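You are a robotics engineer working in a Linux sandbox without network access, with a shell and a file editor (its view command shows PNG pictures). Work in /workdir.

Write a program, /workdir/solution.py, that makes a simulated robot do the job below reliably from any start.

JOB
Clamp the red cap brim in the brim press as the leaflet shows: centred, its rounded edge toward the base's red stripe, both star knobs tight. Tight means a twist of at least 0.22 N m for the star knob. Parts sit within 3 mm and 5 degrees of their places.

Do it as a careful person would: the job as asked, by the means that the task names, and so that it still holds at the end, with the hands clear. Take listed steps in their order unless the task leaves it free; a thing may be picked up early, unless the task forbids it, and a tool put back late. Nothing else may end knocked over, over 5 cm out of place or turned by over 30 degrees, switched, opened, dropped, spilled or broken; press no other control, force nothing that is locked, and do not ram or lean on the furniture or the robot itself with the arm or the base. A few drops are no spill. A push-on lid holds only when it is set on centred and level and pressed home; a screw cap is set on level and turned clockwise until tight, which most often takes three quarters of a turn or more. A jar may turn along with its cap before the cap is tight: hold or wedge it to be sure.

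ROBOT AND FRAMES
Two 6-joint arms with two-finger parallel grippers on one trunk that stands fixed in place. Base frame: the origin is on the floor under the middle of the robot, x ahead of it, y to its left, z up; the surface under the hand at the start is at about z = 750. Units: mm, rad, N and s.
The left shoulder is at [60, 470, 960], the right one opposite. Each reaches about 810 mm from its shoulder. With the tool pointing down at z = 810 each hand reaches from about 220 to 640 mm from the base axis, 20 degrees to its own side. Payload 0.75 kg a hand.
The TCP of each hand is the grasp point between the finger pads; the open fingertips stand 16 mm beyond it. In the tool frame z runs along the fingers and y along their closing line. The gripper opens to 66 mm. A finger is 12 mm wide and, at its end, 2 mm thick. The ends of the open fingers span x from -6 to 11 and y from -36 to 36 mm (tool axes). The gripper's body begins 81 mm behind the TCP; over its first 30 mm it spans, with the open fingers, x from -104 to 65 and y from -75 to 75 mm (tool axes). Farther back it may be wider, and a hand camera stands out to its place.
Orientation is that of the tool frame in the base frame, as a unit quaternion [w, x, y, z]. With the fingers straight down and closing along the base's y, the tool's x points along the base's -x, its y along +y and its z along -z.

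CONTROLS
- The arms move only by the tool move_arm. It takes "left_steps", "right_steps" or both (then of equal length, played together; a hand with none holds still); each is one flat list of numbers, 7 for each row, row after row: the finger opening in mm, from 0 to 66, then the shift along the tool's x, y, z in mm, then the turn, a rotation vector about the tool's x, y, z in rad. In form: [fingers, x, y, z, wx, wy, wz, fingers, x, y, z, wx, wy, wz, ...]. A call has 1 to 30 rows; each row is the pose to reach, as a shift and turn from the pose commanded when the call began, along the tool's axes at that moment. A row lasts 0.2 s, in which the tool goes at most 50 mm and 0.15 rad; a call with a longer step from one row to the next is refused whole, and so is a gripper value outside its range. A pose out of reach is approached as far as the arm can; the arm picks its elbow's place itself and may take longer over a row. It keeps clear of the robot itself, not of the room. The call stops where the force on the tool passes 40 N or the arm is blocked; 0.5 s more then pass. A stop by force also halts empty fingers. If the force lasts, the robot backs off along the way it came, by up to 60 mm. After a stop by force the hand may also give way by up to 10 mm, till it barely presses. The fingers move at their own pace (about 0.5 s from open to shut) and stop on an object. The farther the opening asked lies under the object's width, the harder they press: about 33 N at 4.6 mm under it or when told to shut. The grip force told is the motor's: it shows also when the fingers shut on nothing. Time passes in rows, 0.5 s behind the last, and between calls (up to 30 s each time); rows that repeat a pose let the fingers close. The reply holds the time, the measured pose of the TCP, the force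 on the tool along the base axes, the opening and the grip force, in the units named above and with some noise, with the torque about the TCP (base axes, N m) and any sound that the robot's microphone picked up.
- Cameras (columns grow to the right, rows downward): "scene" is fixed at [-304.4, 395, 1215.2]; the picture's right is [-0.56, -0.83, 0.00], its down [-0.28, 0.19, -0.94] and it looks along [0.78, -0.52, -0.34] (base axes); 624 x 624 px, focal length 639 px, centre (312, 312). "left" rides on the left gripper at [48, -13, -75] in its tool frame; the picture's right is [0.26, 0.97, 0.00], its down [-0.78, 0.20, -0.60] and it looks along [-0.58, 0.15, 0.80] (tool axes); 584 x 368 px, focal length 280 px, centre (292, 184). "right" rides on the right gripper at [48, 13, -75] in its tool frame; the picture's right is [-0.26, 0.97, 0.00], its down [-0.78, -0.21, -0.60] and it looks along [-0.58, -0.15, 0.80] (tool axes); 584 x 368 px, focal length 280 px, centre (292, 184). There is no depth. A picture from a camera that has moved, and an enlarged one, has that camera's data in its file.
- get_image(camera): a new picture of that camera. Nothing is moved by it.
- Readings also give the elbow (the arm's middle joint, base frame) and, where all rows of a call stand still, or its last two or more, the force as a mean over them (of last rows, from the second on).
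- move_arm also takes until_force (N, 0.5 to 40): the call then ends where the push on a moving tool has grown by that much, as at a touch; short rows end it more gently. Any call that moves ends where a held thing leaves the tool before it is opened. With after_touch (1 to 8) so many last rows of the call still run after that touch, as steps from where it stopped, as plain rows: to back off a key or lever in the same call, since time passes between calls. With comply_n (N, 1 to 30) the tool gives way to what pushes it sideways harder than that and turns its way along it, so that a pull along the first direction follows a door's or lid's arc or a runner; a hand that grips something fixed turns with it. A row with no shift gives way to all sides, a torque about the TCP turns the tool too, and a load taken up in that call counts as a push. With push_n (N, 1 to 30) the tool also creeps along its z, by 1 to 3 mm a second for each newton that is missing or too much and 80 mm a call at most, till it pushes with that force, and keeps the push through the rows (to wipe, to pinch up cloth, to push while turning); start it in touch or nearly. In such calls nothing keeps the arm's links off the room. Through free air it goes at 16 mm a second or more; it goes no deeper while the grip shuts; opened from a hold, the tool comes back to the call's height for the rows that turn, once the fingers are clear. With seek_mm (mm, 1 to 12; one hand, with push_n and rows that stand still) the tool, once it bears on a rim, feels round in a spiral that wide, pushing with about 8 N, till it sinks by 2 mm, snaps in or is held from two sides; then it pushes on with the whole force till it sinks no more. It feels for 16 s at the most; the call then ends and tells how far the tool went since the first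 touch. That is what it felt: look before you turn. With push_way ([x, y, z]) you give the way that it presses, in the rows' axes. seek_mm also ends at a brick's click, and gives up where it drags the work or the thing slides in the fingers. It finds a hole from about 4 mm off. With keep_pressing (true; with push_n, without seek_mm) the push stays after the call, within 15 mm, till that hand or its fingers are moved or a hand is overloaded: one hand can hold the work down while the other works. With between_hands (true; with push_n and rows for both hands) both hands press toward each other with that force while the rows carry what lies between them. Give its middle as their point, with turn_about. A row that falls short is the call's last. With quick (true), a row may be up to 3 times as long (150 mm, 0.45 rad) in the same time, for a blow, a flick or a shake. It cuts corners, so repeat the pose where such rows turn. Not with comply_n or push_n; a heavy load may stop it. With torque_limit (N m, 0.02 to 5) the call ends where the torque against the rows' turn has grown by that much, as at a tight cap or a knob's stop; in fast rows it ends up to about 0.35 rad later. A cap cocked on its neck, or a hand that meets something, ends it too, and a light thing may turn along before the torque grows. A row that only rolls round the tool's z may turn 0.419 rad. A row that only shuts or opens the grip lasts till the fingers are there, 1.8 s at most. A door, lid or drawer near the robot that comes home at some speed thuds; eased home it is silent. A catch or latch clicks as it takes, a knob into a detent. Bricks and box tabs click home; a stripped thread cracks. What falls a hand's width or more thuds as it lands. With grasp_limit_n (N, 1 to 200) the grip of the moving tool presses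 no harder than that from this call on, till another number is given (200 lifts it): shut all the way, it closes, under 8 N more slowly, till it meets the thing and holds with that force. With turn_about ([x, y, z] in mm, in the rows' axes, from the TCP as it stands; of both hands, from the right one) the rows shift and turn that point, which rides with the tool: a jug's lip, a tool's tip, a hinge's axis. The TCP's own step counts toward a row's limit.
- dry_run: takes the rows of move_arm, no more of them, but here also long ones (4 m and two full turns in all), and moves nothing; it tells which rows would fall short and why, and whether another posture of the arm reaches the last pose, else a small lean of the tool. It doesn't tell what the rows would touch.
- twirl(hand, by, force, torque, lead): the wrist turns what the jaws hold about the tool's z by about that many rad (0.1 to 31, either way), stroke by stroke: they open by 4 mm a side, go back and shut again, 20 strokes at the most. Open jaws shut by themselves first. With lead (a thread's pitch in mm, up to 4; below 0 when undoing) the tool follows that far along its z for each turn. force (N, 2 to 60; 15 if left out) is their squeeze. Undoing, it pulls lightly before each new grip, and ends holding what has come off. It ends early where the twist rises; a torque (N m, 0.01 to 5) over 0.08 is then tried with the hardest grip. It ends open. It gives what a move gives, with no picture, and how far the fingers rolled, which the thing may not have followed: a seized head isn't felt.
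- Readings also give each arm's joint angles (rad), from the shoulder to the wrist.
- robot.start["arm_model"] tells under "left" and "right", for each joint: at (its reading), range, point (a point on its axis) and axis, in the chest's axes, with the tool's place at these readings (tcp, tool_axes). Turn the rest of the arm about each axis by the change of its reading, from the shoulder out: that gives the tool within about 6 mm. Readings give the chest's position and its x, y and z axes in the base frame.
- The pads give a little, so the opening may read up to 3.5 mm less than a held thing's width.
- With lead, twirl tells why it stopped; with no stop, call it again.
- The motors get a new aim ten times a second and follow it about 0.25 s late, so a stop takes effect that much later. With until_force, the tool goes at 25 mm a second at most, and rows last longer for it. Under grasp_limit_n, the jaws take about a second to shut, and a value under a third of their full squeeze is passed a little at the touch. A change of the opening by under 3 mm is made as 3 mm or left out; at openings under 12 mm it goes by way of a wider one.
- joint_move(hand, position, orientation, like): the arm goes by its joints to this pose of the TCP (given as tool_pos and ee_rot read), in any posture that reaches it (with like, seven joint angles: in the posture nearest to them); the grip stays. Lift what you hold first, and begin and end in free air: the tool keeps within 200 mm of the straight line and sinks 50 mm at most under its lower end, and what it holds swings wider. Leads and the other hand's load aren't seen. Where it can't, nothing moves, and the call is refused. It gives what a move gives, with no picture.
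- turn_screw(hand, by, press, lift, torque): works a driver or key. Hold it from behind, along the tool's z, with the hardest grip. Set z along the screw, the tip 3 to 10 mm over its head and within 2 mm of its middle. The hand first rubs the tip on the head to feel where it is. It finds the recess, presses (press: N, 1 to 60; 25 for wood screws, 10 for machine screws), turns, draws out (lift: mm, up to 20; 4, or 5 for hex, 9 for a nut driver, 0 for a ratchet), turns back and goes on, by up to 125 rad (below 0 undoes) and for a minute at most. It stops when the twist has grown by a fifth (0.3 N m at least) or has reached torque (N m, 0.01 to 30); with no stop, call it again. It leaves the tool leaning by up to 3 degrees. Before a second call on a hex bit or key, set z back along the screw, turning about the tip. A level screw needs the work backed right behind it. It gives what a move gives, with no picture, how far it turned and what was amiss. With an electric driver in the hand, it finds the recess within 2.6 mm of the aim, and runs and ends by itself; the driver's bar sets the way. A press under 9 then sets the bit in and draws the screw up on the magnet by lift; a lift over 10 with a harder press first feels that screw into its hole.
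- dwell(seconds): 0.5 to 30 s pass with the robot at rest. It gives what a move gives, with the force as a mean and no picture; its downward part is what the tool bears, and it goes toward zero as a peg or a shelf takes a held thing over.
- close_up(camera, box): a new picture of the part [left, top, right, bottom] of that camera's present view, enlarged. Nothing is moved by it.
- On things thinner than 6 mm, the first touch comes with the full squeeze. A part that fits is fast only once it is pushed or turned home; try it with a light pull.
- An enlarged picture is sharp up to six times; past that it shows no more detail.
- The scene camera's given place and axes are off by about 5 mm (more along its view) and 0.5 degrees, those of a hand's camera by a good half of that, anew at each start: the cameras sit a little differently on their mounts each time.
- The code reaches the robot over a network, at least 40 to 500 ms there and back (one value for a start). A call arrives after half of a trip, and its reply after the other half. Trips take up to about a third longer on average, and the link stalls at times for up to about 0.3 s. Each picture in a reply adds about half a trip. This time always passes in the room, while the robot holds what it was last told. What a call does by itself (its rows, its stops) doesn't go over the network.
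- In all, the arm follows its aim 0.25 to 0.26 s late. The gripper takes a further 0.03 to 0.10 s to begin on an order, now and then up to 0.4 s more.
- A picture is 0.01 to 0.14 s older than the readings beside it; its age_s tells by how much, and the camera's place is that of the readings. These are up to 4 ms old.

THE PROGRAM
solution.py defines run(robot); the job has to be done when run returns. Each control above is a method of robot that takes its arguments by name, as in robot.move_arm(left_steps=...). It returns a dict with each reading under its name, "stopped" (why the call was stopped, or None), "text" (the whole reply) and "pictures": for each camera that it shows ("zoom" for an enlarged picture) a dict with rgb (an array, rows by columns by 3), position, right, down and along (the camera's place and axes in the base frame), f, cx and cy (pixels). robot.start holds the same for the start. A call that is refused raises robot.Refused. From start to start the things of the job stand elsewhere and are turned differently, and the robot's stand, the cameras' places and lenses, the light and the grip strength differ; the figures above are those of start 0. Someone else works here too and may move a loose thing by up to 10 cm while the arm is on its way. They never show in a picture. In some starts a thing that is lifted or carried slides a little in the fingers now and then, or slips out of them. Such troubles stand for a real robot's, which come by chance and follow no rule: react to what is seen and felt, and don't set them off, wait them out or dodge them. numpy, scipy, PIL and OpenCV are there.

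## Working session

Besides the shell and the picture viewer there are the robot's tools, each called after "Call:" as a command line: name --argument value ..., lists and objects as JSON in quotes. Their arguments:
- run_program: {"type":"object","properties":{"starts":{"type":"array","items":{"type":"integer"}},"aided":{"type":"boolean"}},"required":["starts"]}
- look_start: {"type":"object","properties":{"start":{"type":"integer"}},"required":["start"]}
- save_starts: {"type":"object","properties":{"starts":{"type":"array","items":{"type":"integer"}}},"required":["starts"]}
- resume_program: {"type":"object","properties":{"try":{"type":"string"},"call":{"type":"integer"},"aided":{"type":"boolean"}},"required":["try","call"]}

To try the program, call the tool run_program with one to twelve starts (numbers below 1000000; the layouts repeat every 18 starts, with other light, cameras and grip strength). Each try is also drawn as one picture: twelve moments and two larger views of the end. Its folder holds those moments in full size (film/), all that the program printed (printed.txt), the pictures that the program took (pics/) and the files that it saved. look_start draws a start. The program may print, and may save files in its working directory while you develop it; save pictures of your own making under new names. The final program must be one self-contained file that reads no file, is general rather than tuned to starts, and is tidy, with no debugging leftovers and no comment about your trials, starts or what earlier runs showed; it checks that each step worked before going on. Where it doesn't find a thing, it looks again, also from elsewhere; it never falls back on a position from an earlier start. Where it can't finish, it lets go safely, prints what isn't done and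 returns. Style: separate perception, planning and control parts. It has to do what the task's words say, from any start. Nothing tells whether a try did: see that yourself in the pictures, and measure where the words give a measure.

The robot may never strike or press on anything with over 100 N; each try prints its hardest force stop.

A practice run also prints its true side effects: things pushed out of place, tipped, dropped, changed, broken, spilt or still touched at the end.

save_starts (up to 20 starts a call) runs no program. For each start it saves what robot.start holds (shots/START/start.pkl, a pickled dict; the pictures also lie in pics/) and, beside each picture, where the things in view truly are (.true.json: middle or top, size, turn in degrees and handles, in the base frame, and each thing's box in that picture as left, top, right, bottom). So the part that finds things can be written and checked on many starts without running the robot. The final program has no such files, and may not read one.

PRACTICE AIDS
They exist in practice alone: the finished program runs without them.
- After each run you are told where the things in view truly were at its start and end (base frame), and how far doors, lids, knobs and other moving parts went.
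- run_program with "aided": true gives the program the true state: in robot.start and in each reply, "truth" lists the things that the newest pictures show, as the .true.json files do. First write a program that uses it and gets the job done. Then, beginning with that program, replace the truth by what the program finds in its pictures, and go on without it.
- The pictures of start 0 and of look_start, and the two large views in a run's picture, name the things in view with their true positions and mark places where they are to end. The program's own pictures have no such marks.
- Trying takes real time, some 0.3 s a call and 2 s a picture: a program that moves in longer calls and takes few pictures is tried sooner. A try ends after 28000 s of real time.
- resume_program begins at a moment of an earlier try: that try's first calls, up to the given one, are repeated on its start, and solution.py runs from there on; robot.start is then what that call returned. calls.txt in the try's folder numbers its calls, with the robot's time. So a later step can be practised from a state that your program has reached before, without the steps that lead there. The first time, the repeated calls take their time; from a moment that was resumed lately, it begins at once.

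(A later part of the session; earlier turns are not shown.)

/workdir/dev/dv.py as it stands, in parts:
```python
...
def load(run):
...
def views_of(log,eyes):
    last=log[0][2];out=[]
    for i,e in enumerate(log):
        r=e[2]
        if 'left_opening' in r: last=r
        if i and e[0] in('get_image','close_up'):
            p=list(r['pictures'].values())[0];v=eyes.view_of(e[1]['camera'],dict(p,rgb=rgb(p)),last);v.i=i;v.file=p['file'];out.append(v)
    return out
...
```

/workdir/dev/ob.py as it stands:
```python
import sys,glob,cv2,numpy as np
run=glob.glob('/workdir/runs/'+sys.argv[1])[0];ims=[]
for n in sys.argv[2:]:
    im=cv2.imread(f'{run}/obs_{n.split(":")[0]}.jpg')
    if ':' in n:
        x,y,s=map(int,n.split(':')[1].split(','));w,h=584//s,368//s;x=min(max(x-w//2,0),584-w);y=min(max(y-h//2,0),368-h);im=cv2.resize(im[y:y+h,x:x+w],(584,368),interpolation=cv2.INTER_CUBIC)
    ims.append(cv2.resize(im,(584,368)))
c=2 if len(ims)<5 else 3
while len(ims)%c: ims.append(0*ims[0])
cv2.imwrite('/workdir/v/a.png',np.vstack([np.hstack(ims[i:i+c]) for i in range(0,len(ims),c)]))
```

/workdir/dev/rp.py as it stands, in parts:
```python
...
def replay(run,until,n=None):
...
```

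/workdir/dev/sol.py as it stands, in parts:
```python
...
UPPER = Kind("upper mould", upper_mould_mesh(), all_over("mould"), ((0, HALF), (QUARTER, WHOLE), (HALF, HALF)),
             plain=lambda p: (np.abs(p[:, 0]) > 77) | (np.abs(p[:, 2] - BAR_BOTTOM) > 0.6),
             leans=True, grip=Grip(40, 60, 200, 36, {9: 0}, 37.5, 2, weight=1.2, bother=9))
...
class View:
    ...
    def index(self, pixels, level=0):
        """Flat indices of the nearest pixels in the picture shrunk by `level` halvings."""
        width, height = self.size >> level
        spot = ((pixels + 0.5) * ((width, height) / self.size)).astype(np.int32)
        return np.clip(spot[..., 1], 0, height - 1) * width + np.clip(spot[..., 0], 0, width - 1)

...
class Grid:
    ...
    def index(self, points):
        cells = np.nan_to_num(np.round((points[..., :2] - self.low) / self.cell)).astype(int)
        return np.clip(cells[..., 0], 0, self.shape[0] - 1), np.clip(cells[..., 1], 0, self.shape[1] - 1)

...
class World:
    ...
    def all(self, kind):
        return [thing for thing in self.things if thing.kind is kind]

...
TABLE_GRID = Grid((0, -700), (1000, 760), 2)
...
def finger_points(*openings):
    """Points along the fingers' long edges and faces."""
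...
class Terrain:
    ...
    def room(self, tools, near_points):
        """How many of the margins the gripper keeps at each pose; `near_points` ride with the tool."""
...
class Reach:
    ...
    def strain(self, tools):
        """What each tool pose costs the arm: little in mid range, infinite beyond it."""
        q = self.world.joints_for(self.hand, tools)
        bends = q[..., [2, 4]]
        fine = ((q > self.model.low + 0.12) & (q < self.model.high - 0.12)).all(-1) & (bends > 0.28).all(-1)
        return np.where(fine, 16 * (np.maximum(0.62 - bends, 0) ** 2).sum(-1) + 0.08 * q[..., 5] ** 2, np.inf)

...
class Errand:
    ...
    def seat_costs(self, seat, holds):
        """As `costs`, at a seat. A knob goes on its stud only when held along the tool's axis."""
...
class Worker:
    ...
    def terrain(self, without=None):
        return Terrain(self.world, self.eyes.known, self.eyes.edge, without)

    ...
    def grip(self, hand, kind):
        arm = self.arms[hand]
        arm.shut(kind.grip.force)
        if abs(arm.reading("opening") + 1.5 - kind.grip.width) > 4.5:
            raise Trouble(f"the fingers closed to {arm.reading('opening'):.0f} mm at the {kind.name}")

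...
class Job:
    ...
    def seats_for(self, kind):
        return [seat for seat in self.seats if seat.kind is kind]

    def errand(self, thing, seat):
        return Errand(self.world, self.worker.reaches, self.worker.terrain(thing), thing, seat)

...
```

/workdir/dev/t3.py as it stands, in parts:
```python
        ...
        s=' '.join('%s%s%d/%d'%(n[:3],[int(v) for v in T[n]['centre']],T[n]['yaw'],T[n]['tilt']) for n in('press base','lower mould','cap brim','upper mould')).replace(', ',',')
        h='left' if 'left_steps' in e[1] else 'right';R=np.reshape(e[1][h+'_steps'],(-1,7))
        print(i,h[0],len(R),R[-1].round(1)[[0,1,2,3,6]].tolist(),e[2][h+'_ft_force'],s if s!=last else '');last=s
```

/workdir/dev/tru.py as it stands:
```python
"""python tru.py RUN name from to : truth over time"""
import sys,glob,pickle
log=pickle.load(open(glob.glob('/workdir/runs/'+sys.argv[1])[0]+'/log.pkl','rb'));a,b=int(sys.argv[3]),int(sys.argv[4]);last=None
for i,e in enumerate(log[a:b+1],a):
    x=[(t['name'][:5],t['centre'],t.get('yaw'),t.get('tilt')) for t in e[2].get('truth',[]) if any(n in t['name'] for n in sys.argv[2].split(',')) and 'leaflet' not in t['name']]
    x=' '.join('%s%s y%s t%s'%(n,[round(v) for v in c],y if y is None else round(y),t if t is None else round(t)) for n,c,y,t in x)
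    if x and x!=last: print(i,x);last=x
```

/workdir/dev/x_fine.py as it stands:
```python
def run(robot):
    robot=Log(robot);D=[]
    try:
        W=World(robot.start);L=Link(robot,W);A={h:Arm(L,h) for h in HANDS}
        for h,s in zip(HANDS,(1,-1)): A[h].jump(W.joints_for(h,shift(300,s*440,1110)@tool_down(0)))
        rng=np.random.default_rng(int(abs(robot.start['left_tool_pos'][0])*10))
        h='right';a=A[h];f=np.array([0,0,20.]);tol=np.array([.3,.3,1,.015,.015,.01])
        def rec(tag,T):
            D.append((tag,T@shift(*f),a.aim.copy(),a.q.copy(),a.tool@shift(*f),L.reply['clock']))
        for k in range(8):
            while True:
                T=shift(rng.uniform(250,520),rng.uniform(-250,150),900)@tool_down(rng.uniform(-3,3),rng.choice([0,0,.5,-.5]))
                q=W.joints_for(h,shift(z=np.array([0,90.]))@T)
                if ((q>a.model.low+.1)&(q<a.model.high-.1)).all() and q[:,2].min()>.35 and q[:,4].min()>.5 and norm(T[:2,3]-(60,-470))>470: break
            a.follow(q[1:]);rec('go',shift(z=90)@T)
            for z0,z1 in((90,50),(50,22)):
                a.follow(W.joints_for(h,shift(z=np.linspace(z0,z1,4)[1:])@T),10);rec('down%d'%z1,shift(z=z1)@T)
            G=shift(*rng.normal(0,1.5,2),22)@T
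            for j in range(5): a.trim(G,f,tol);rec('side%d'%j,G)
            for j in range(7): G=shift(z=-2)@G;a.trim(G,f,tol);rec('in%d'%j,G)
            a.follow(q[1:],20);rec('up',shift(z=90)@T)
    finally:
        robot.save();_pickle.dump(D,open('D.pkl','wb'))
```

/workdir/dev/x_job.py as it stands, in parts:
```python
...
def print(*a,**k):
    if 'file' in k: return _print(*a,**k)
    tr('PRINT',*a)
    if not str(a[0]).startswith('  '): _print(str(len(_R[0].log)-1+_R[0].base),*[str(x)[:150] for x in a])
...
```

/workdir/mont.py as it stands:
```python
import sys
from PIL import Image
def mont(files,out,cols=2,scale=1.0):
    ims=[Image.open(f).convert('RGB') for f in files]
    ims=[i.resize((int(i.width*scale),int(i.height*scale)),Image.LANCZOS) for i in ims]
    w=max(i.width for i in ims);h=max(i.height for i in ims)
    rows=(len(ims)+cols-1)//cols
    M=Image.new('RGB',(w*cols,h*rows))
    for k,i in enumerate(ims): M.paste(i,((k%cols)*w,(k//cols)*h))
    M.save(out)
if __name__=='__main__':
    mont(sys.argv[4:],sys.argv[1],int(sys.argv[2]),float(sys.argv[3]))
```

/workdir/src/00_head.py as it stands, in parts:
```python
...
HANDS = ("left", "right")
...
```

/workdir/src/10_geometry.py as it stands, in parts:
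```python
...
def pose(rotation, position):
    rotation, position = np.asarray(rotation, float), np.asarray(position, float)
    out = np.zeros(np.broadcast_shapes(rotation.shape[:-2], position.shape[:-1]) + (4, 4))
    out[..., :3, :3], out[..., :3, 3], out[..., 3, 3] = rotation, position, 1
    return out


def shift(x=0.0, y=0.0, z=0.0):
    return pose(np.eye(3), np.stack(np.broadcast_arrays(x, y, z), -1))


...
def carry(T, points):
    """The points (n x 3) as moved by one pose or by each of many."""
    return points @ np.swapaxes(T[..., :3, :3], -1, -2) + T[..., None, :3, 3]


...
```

View /workdir/v/a.png

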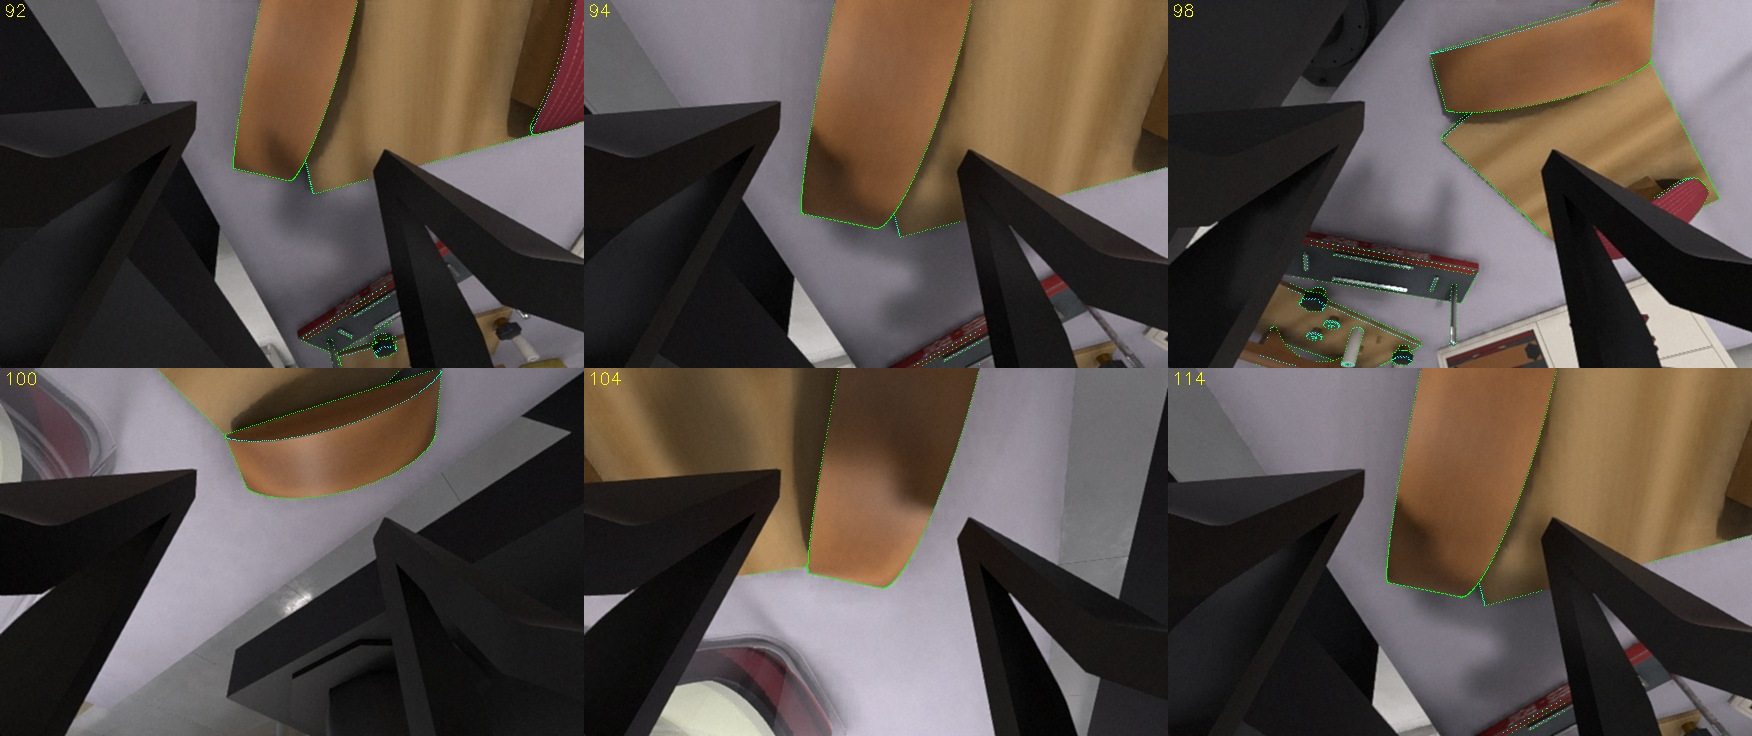

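```bash
cd /workdir && awk -F'[][ ]' '$2>=56 && $2<=86' runs/026_start84/trace.txt | grep -v " see " | cut -c1-190; cd dev; cat > b6.py <<'E'
from dv import *
log=load(glob.glob('/workdir/runs/026_start84')[0])
for i in range(61,85):
    n,k,r=log[i][:3]
    if n!='get_image': print(i,n,len(k.get('left_steps',[]))//7,r.get('left_tool_pos'),r.get('left_opening'),r.get('stopped'),'|',r['text'][:230].replace('\n',' ') if i in(63,64,65,66,67,78,79,80,81,82,83,84) else '')
E
python b6.py | cut -c1-330
```

```text
[56 158s]   at left [473.3 136.1 914.8] miss [-0.6  0.2 -1.2] tilt 0 F [-9.0, 8.1, -1.8] op 35.6
[58 161s]   at left [474.9 135.3 850.6] miss [ 0.6 -0.4  0.7] tilt 0 F [1.3, -1.7, 2.7] op 35.6
[60 164s]   at left [475.3 136.  795.7] miss [1.  0.5 0.1] tilt 0 F [0.6, 0.0, 3.2] op 35.6
[62 168s]   at left [494.8  98.7 788.7] miss [42.  44.2 -5.8] tilt 2 F [1.1, 16.7, 1.3] op 0.0
[63 170s] PRINT Trouble: the left arm was stopped: stopped in row 6 (left hand): the held thing left the tool; the commanded pose is now the measured one.
[66 174s]   at left [494.   88.6 899.4] miss [ 1.7 -2.2 15.5] tilt 3 F [-2.0, 1.8, -3.8] op 36.0
[68 178s]   at left [380.6  54.5 919.2] miss [ 0.5  0.5 -0.8] tilt 28 F [9.8, -9.6, 0.0] op 65.9
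[70 183s]   at left [310.5 113.8 920.6] miss [ 0.5 -0.1  0.6] tilt 17 F [4.5, -7.0, 0.1] op 65.9
[71 183s] DRAG press base left  112.0 [-25.0, -25.0]
[72 189s]   at left [265.8   2.2 914.9] miss [ 0.1  0.6 -1.2] tilt 0 F [-3.2, 9.7, -0.5] op 36.0
[74 192s]   at left [265.1   2.1 850.8] miss [-0.4 -0.1  0.7] tilt 0 F [1.3, -1.7, 2.3] op 36.0
[76 195s]   at left [265.6   2.1 796.5] miss [ 0.  -0.3  0.5] tilt 0 F [0.2, -1.1, 3.3] op 36.0
[78 198s]   at left [267.7  -9.1 791.7] miss [36.5 22.2 -2.9] tilt 2 F [2.3, 23.5, 3.5] op 7.4
[79 201s]   at left [262.4 -26.1 787.9] miss [51.7 25.7 -6.7] tilt 3 F [5.8, 16.8, 0.4] op 7.7
[80 204s]   at left [260.6 -27.4 787.8] miss [56.  30.3 -6.9] tilt 3 F [6.6, 17.2, 2.6] op 7.6
[83 209s]   at left [267.3 -19.  866.3] miss [-1.6  2.9 -1.5] tilt 4 F [-0.5, -0.1, -4.2] op 35.6
[83 209s] REFIND press base 
[84 214s]   at left [459.5   4.1 918.7] miss [ 9.5 10.  -1.3] tilt 28 F [-8.7, 8.5, -0.7] op 65.9
[86 217s]   at left [319.2   1.6 919.9] miss [ 9.2  7.5 -0.1] tilt 28 F [5.6, -7.6, -1.3] op 65.9
61 move_arm 3 [480.0, 123.1, 793.2] 7.3 None | 
62 move_arm 10 [499.6, 85.1, 787.7] 0.0 None | 
63 move_arm 6 [494.8, 78.8, 787.9] 0.0 stopped in row 6 (left hand): the held thing left the tool; the commanded pose is now the measured one | clock: 170.0 left_tool_pos: [494.8, 78.8, 787.9] left_ee_rot: [0.04, 0.142, 0.989, 0.011] left_ft_force: [-4.8, 4.2, -0.2] left_wrist_torque: [0.03, -0.09, -0.01] left_opening: 0.0 left_
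64 move_arm 3 [496.7, 77.1, 792.8] 0.0 None | clock: 171.2 left_tool_pos: [496.7, 77.1, 792.8] left_ee_rot: [0.046, 0.143, 0.989, 0.008] left_ft_force: [4.6, -4.6, -3.4] left_wrist_torque: [0.01, 0.09, 0.0] left_opening: 0.0 left_finger_force: 22.6 left_joint angles: [0.756, 
65 move_arm 1 [496.8, 77.0, 793.1] 36.0 None | clock: 172.2 left_tool_pos: [496.8, 77.0, 793.1] left_ee_rot: [0.046, 0.143, 0.989, 0.007] left_ft_force: [4.7, -5.8, -2.1] left_mean force: [5.29, -5.0, -3.48] left_wrist_torque: [0.14, 0.03, 0.01] left_opening: 36.0 left_finger_
66 move_arm 8 [498.8, 75.5, 899.0] 36.0 None | clock: 174.5 left_tool_pos: [498.8, 75.5, 899.0] left_ee_rot: [0.06, 0.137, 0.989, 0.0] left_ft_force: [-2.0, 1.8, -3.8] left_wrist_torque: [-0.07, -0.03, 0.07] left_opening: 36.0 left_finger_force: 0.0 left_joint angles: [0.756, 
67 joint_move 0 [498.4, 75.8, 899.3] 36.0 None | clock: 175.6 left_tool_pos: [498.4, 75.8, 899.3] left_ee_rot: [0.057, 0.138, 0.989, 0.001] left_ft_force: [-11.1, 9.8, -1.1] left_wrist_torque: [-0.07, -0.02, -0.02] left_opening: 36.0 left_finger_force: 0.2 left_joint angles: [0.
68 move_arm 10 [384.0, 43.0, 912.8] 65.9 None | 
70 move_arm 18 [314.2, 102.5, 920.7] 65.9 None | 
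72 move_arm 9 [266.9, -13.0, 914.1] 36.0 None | 
74 move_arm 8 [265.7, -13.5, 850.3] 36.0 None | 
76 move_arm 7 [265.7, -14.0, 795.8] 36.0 None | 
77 move_arm 3 [265.6, -13.1, 793.9] 7.3 None | 
78 move_arm 7 [267.7, -25.3, 790.7] 7.4 None | clock: 198.3 left_tool_pos: [267.7, -25.3, 790.7] left_ee_rot: [0.028, 0.385, 0.922, 0.009] left_ft_force: [2.3, 23.5, 3.5] left_wrist_torque: [-0.23, 0.04, -0.04] left_opening: 7.4 left_finger_force: 28.9 left_joint angles: [1.19
79 move_arm 12 [262.0, -42.4, 787.0] 7.7 None | clock: 201.3 left_tool_pos: [262.0, -42.4, 787.0] left_ee_rot: [0.032, 0.376, 0.926, 0.011] left_ft_force: [5.8, 16.8, 0.4] left_wrist_torque: [-0.13, -0.02, -0.14] left_opening: 7.7 left_finger_force: 28.9 left_joint angles: [1.2
80 move_arm 13 [260.2, -43.7, 786.8] 7.6 None | clock: 204.3 left_tool_pos: [260.2, -43.7, 786.8] left_ee_rot: [0.031, 0.373, 0.927, 0.013] left_ft_force: [6.6, 17.2, 2.6] left_wrist_torque: [0.01, 0.13, -0.16] left_opening: 7.6 left_finger_force: 29.2 left_joint angles: [1.222
81 move_arm 6 [260.4, -42.4, 786.6] 7.6 None | clock: 206.2 left_tool_pos: [260.4, -42.4, 786.6] left_ee_rot: [0.029, 0.374, 0.927, 0.012] left_ft_force: [-1.4, -3.1, -3.3] left_wrist_torque: [-0.31, 0.06, 0.11] left_opening: 7.6 left_finger_force: 29.1 left_joint angles: [1.2
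82 move_arm 1 [268.8, -38.1, 786.8] 35.6 None | clock: 207.2 left_tool_pos: [268.8, -38.1, 786.8] left_ee_rot: [0.031, 0.369, 0.929, 0.017] left_ft_force: [1.2, -4.4, -2.2] left_mean force: [1.09, -3.66, -1.65] left_wrist_torque: [-0.11, 0.0, -0.06] left_opening: 35.6 left_fing
83 move_arm 7 [267.8, -34.6, 865.3] 35.6 None | clock: 209.2 left_tool_pos: [267.8, -34.6, 865.3] left_ee_rot: [0.028, 0.366, 0.93, 0.021] left_ft_force: [-0.5, -0.1, -4.2] left_wrist_torque: [-0.07, -0.11, 0.05] left_opening: 35.6 left_finger_force: 0.1 left_joint angles: [1.2
84 move_arm 20 [462.3, -7.0, 918.1] 65.9 None | clock: 214.5 left_tool_pos: [462.3, -7.0, 918.1] left_ee_rot: [-0.147, -0.678, 0.693, -0.199] left_ft_force: [-8.7, 8.5, -0.7] left_wrist_torque: [0.09, -0.07, -0.11] left_opening: 65.9 left_finger_force: 0.1 left_joint angles: [0
```

```bash
cd /workdir/dev; cat > b6.py <<'E'
from dv import *
import re,collections
log=load(glob.glob('/workdir/runs/026_start84')[0])
print([k for k in log[79][2] if not k.startswith(('left_','right_'))])
for i in (78,79,80,81): print(i,[l[:200] for l in log[i][2]['text'].split('\n') if not l.startswith(('left_','right_','chest','clock'))])
C=collections.Counter()
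for run in sorted(glob.glob('/workdir/runs/02[456]_*')):
    for i,e in enumerate(load(run)):
        for l in e[2].get('text','').split('\n'):
            if l and not l.startswith(('left_','right_','chest','clock')):
                key=re.sub(r'[-\d.]+','N',l)[:150];C[key]+=1
                if 'short' in l or 'reach' in l: print(run[-7:],i,l[:160])
for k,v in C.most_common(): print(v,k)
E
python b6.py | cut -c1-300 | tail -70
```

```text
['stopped', 'text', 'clock', 'left hand out of reach, approached as far as the arm can', "left joints allow a turn about the tool's z of", 'chest position', 'chest axes', 'truth', 'pictures']
78 ["left joints allow a turn about the tool's z of: [3.491, -2.618]"]
79 ["left hand out of reach, approached as far as the arm can: row 12 (row 12: the arm would meet the robot's body; short by 5.0 mm and 0.0 rad)", "left joints allow a turn about the tool's z of: [0.0, -2.443]"]
80 ["left hand out of reach, approached as far as the arm can: row 12 (row 12: the arm would meet the robot's body; short by 4.0 mm and 0.0 rad)", "left joints allow a turn about the tool's z of: [1.047, -2.443]"]
81 ["left joints allow a turn about the tool's z of: [3.491, -2.443]"]
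start84 79 left hand out of reach, approached as far as the arm can: row 12 (row 12: the arm would meet the robot's body; short by 5.0 mm and 0.0 rad)
start84 80 left hand out of reach, approached as far as the arm can: row 12 (row 12: the arm would meet the robot's body; short by 4.0 mm and 0.0 rad)
3362 right joints allow a turn about the tool's z of: [N, N]
2255 taken
2029 left joints allow a turn about the tool's z of: [N, N]
20 stopped in row N (right hand): the torque grew by the amount asked; the commanded pose is now the measured one
9 stopped in row N (left hand): the torque grew by the amount asked; the commanded pose is now the measured one
6 stopped in row N (left hand): the held thing left the tool; the commanded pose is now the measured one
2 left hand out of reach, approached as far as the arm can: row N (row N: the arm would meet the robot's body; short by N mm and N rad)
1 stopped in row N (right hand): the force on the tool changed by as much as was asked; the commanded pose now lies on the row's line, as far along as t
```

```bash
cd /workdir/dev; grep -n "STAND" ../src/00_head.py ../src/10_geometry.py; export OMP_NUM_THREADS=1; cat > b7.py <<'E'
from rp import *
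job=replay('026_start87',164)
w,e,k=job.world,job.eyes,job.worker
u=w.all(UPPER)[0];seat=job.seats_for(UPPER)[0];er=job.errand(u,seat)
T=w.pose(u);print(T.round(2),'edge',e.edge)
holds,fees=UPPER.grip.holds
for tw in UPPER.twins:
    tools=T@tw@holds
    print('room',er.terrain.room(tools,er.fingers))
    print('roomF',er.terrain.room(tools@shift(z=0),finger_points(46)))
    for h in HANDS: print(h,k.reaches[h].strain(tools).round(1),k.reaches[h].strain(shift(z=25)@tools).round(1))
print('seat',er.seat_costs(seat,holds).round(1))
H=er.terrain.heights
im=cv2.applyColorMap(((H-750)*2.2).clip(0,255).astype('uint8'),cv2.COLORMAP_JET)
P=carry(T@holds[5],er.fingers);i,j=TABLE_GRID.index(P);im[i,j]=255
cv2.imwrite('/workdir/v/a.png',cv2.resize(im[::-1,::-1][150:,150:600],None,fx=2,fy=2,interpolation=0))
E
python b7.py | tail -24; cd ..; python dev/tru.py 026_start87 "clamp board,upper,press" 40 175 | cut -c1-150 | head -20
```

```text
../src/00_head.py:25:STAND_FRONT, STAND_TOP = 178.0, 835.0   # of the bench that carries the arms
   miss upper mould [-86.7 165.8 -34.4] [  0.8   2.9 -35.9]
Trouble: no hand can bring the upper mould to its place.
[[   0.09   -1.      0.    220.29]
 [   0.99    0.09    0.05 -125.44]
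 [  -0.05   -0.      1.    754.27]
 [   0.      0.      0.      1.  ]] edge 182.0
room [0 0 0 0 0 0 0 0 0 0 0]
roomF [0 0 0 0 0 0 0 0 0 0 0]
left [1.3 0.7 0.5 0.6 0.6 inf inf inf inf inf inf] [1.1 0.6 0.5 0.6 0.6 inf inf inf inf inf inf]
right [0.  0.  0.  0.  0.  0.  0.  0.1 1.  inf 1.9] [0.  0.  0.  0.  0.  0.  0.  0.  0.5 1.5 1.9]
room [0 0 0 0 0 0 0 0 0 0 0]
roomF [0 0 0 0 0 0 0 0 0 0 0]
left [inf inf inf inf inf inf 0.  0.  0.  0.2 1.1] [inf inf inf inf inf inf 0.  0.  0.  0.1 0.8]
right [1.4 inf 1.5 0.7 0.6 0.6 0.6 0.6 0.7 0.7 0.7] [1.6 1.8 1.  0.5 0.6 0.6 0.6 0.6 0.7 0.7 0.7]
seat [[[inf inf inf inf inf inf inf inf inf inf inf]
  [inf inf 2.1 0.9 0.8 0.7 0.8 0.9 1.3 3.  inf]]

 [[inf inf inf inf 1.9 0.8 0.9 1.  1.3 1.7 2.2]
  [3.5 1.8 1.4 1.2 1.1 1.  1.8 inf inf inf inf]]]
40 press[397, 23, 796] y-174 t0 upper[217, -126, 776] y85 t3
41 press[397, 23, 796] y-174 t0 upper[217, -126, 776] y85 t3 clamp[365, -185, 761] y-90 t0
46 press[397, 22, 796] y-174 t0 upper[217, -126, 776] y85 t3 clamp[365, -185, 761] y-90 t0
47 press[404, 74, 796] y162 t0 upper[217, -126, 776] y85 t3 clamp[365, -185, 761] y-90 t0
48 press[404, 75, 796] y162 t0 upper[217, -126, 776] y85 t3 clamp[365, -185, 761] y-90 t0
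63 press[379, 51, 796] y148 t0 upper[217, -126, 776] y85 t3 clamp[365, -185, 761] y-90 t0
64 press[360, 35, 796] y137 t0 upper[217, -126, 776] y85 t3 clamp[365, -185, 761] y-90 t0
65 press[357, 33, 796] y136 t0 upper[217, -126, 776] y85 t3 clamp[365, -185, 761] y-90 t0
74 press[357, 33, 796] y136 t0 upper[217, -126, 776] y85 t3
75 press[357, 33, 796] y136 t0 upper[217, -126, 776] y85 t3 clamp[365, -185, 761] y-90 t0
80 press[356, 33, 796] y136 t0 upper[217, -126, 776] y85 t3 clamp[365, -185, 761] y-90 t0
81 press[334, 24, 796] y125 t0 upper[215, -128, 776] y83 t3 clamp[359, -195, 761] y-91 t0
82 press[322, 26, 796] y122 t0 upper[215, -129, 776] y83 t3 clamp[358, -198, 761] y-92 t0
83 press[315, 32, 796] y121 t0 upper[215, -129, 776] y83 t3 clamp[358, -198, 761] y-92 t0
92 press[315, 32, 796] y121 t0 upper[215, -129, 776] y83 t3
101 press[315, 32, 796] y121 t0 upper[215, -129, 776] y83 t3 clamp[358, -198, 761] y-92 t0
108 press[315, 32, 796] y121 t0 upper[215, -129, 776] y83 t3
116 press[315, 32, 796] y121 t0 upper[215, -129, 776] y83 t3 clamp[358, -198, 761] y-92 t0
127 press[315, 32, 796] y121 t0 upper[215, -129, 776] y83 t3
128 press[315, 32, 796] y121 t0 upper[215, -129, 776] y83 t3 clamp[358, -198, 761] y-92 t0
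```

View /workdir/v/a.png

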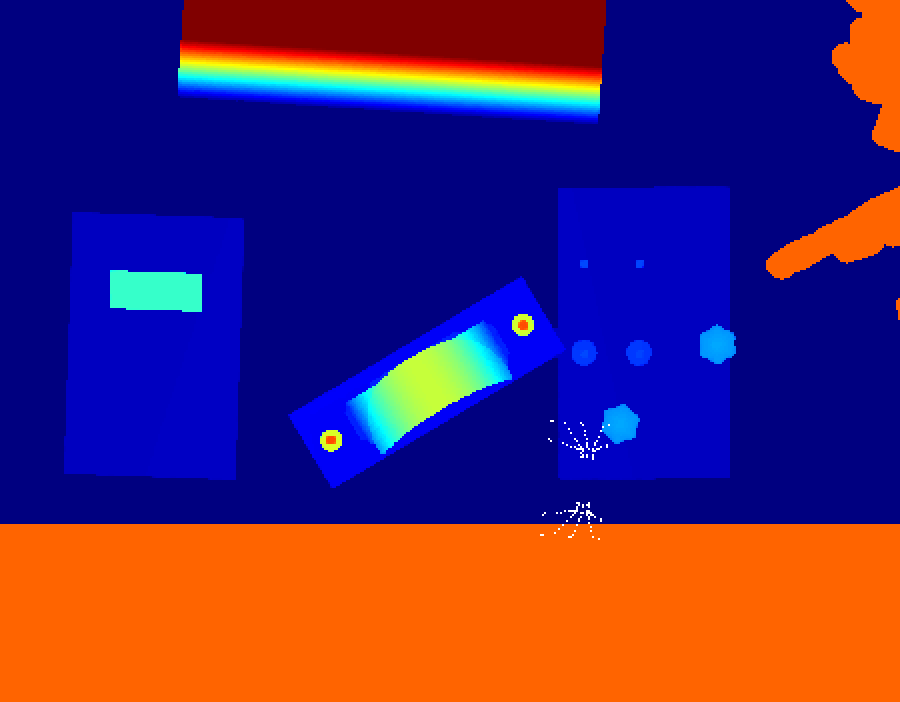

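```bash
cd /workdir; awk -F'[][ ]' '$2>=40 && $2<=92' runs/026_start87/trace.txt | grep -v " see " | cut -c1-150; awk -F'[][ ]' '$2>=163' runs/026_start87/trace.txt | cut -c1-150 | head -8; python dev/ob.py 026_start87 165 167 170 172; python mont.py v/b.png 2 1 runs/026_start87/film/11_*.png v/a.png 2>&1 | tail -1
```

```text
[40 95s] cand press base 68@[399, 26, 797] 40@[441, 31, 797]
[40 95s] cand brim 96@[415, 305, 789]
[40 95s] cand lower mould 89@[267, 256, 783] 12@[610, 76, 771]
[40 95s] cand upper mould 79@[220, -125, 776] 35@[209, -242, 782]
[40 95s] cand star knob 83@[357, -256, 771] 76@[277, -159, 772] 14@[287, -29, 763]
[40 95s] cand sleeve 90@[400, -139, 785] 88@[516, -67, 760] 24@[347, -179, 783]
[40 95s] cand washer 85@[349, -178, 770] 84@[349, -123, 770] 49@[399, -139, 771]
[40 95s] PLACE_BASE
[40 95s] DRAG press base left  112.0 [25.0, 93.0]
[41 130s]   at left [289.6  13.1 915.2] miss [-0.5 -0.2 -0.8] tilt 0 F [-4.9, 10.5, -1.3] op 35.9
[43 134s]   at left [291.9  11.9 851.4] miss [ 1.3 -1.3  1.3] tilt 0 F [1.4, -1.9, 2.3] op 35.9
[45 137s]   at left [291.1  11.5 796.5] miss [ 0.5 -1.4  0.2] tilt 0 F [1.8, -1.9, 1.9] op 35.9
[47 141s]   at left [299.3 111.3 787.4] miss [-20.2  -6.2  -9. ] tilt 2 F [-1.6, -10.3, -11.0] op 7.3
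[50 146s]   at left [297.7 113.3 866.8] miss [-1.1  1.  -1. ] tilt 3 F [-0.6, 0.1, -3.8] op 36.4
[50 146s] REFIND press base 
[51 148s]   at left [309.4  46.2 919.2] miss [-0.7  0.7 -0.8] tilt 14 F [-6.4, 9.5, -0.7] op 66.0
[53 151s]   at left [450.3  46.8 919.2] miss [ 0.3  1.4 -0.8] tilt 28 F [-12.0, 7.9, -0.9] op 66.0
[55 157s]   at left [381.3 105.2 917.6] miss [ 1.3 -0.2 -2.4] tilt 28 F [-0.8, -0.3, 1.0] op 66.0
[56 157s] cand press base 81@[407, 77, 797] 14@[278, 118, 798]
[56 157s] DRAG press base left  -112.0 [-68.0, -68.0]
[57 168s]   at left [491.2  69.9 911.5] miss [0.7 0.6 0.1] tilt 17 F [10.4, -9.7, 0.0] op 35.9
[59 171s]   at left [502.   55.3 846.4] miss [-1.4  0.7 -1.5] tilt 17 F [-8.6, 8.5, 0.5] op 35.9
[61 174s]   at left [514.3  44.3 794.5] miss [ 0.3  1.4 -1.8] tilt 17 F [-9.7, 8.2, 1.2] op 35.9
[63 179s]   at left [475.   -3.3 792.2] miss [37.9 30.  -2.4] tilt 17 F [1.0, 12.1, -0.2] op 7.5
[64 182s]   at left [443.2 -36.4 790.1] miss [31.3 22.1 -4.4] tilt 17 F [1.1, 10.7, -0.6] op 7.3
[67 187s]   at left [442.3 -38.2 869.8] miss [ 1.6  0.2 -0.7] tilt 16 F [6.8, -8.4, -2.2] op 36.4
[67 187s] REFIND press base 
[68 191s]   at left [312.5 102.7 921.7] miss [ 2.4 -2.   1.7] tilt 14 F [6.2, -9.2, -0.7] op 66.0
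[70 194s]   at left [378.7  45.3 915.6] miss [-1.3  0.7 -4.3] tilt 28 F [3.2, -3.6, 1.1] op 66.0
[72 201s]   at left [310.2 -14.8 918.6] miss [ 0.2  0.5 -1.4] tilt 14 F [-10.0, 13.6, -2.8] op 66.0
[73 201s] cand press base 86@[359, 35, 797] 19@[202, 193, 797]
[73 201s] DRAG press base right  -112.0 [-60.0, 0.0]
[74 212s]   at left [ 300.   437.5 1108.8] miss [-0.1 -3.  -1. ] tilt 0 F [4.9, -1.5, 3.5] op 66.0
[75 215s]   at right [439.  -54.9 915.2] miss [ 0.1 -1.8 -0.5] tilt 6 F [-8.9, -8.4, -1.4] op 35.9
[77 219s]   at right [439.8 -47.2 850.2] miss [ 0.1 -0.6  0.3] tilt 6 F [0.7, 0.2, 2.3] op 35.9
[79 222s]   at right [439.4 -41.9 795.8] miss [-0.7 -0.6 -0.2] tilt 6 F [-0.5, -1.1, 2.9] op 35.9
[81 226s]   at right [400.8 -69.9 789.6] miss [ 33.5 -28.1  -5.8] tilt 5 F [16.9, 2.3, -8.3] op 7.5
[82 229s]   at right [382.9 -71.5 788.7] miss [ 36.7 -29.7  -6.7] tilt 4 F [14.6, -1.3, -5.8] op 7.5
[85 234s]   at right [381.7 -71.4 868.8] miss [-0.   0.3  0. ] tilt 4 F [-0.4, 0.5, -3.9] op 36.4
[85 234s] REFIND press base 
[86 238s]   at right [379.5 -48.1 920.4] miss [-0.5  1.9  0.4] tilt 14 F [-0.1, -0.3, -4.2] op 66.0
[88 244s]   at right [239.2   8.9 921. ] miss [-0.8 -1.1  1. ] tilt 14 F [-5.0, -10.3, -1.7] op 66.0
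[90 248s]   at right [379.2  71.2 919.6] miss [-0.8  1.3 -0.4] tilt 29 F [-8.2, -9.4, -1.5] op 66.0
[91 248s] cand press base 73@[318, 33, 797] 41@[354, -27, 797]
[91 248s] FILL lower mould
[91 248s] PRINT    miss lower mould [215.9 -69.9  -6.1] [ -0.2   0.3 -59.2]
[91 248s] TAKE left lower mould 
[92 265s]   at right [ 301.1 -441.8 1109.7] miss [ 1.2 -1.8 -0.1] tilt 0 F [4.3, 1.9, 3.0] op 66.0
[163 407s] see right 161 pres79 pres79 leaf81 B0 B73 lowe60 lowe63 brim83 slee78 slee90
[163 407s] see right 163 pres75 pres75 leaf100 B2 uppe4 uppe49 lowe77 lowe79 brim97 slee94 star26 star14 wash13 wash14
[163 407s] PRINT    miss brim [-0.4  0.3 -0.1] [ 0.2 -0.5 -0.2]
[163 407s] FILL upper mould
[163 407s] PRINT    miss upper mould [-86.7 165.8 -34.4] [  0.8   2.9 -35.9]
[163 407s] PRINT Trouble: no hand can bring the upper mould to its place.
[164 411s]   at right [379.9   9.5 937.3] miss [ 0.5 -1.1 -2.8] tilt 14 F [-0.2, 0.2, -4.1] op 65.8
[165 415s]   at right [ 239.6 -109.9  921.6] miss [-0.2  0.   1.1] tilt 14 F [5.1, 6.1, -0.9] op 65.8[ WARN:0@0.014] global loadsave.cpp:275 findDecoder imread_('/workdir/runs/026_start87/obs_165.jpg'): can't open/read file: check file path/integrity
Traceback (most recent call last):
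  File "/workdir/dev/ob.py", line 7, in <module>
    ims.append(cv2.resize(im,(584,368)))
               ~~~~~~~~~~^^^^^^^^^^^^^^
cv2.error: OpenCV(4.12.0) /io/opencv/modules/imgproc/src/resize.cpp:4208: error: (-215:Assertion failed) !ssize.empty() in function 'resize'
```

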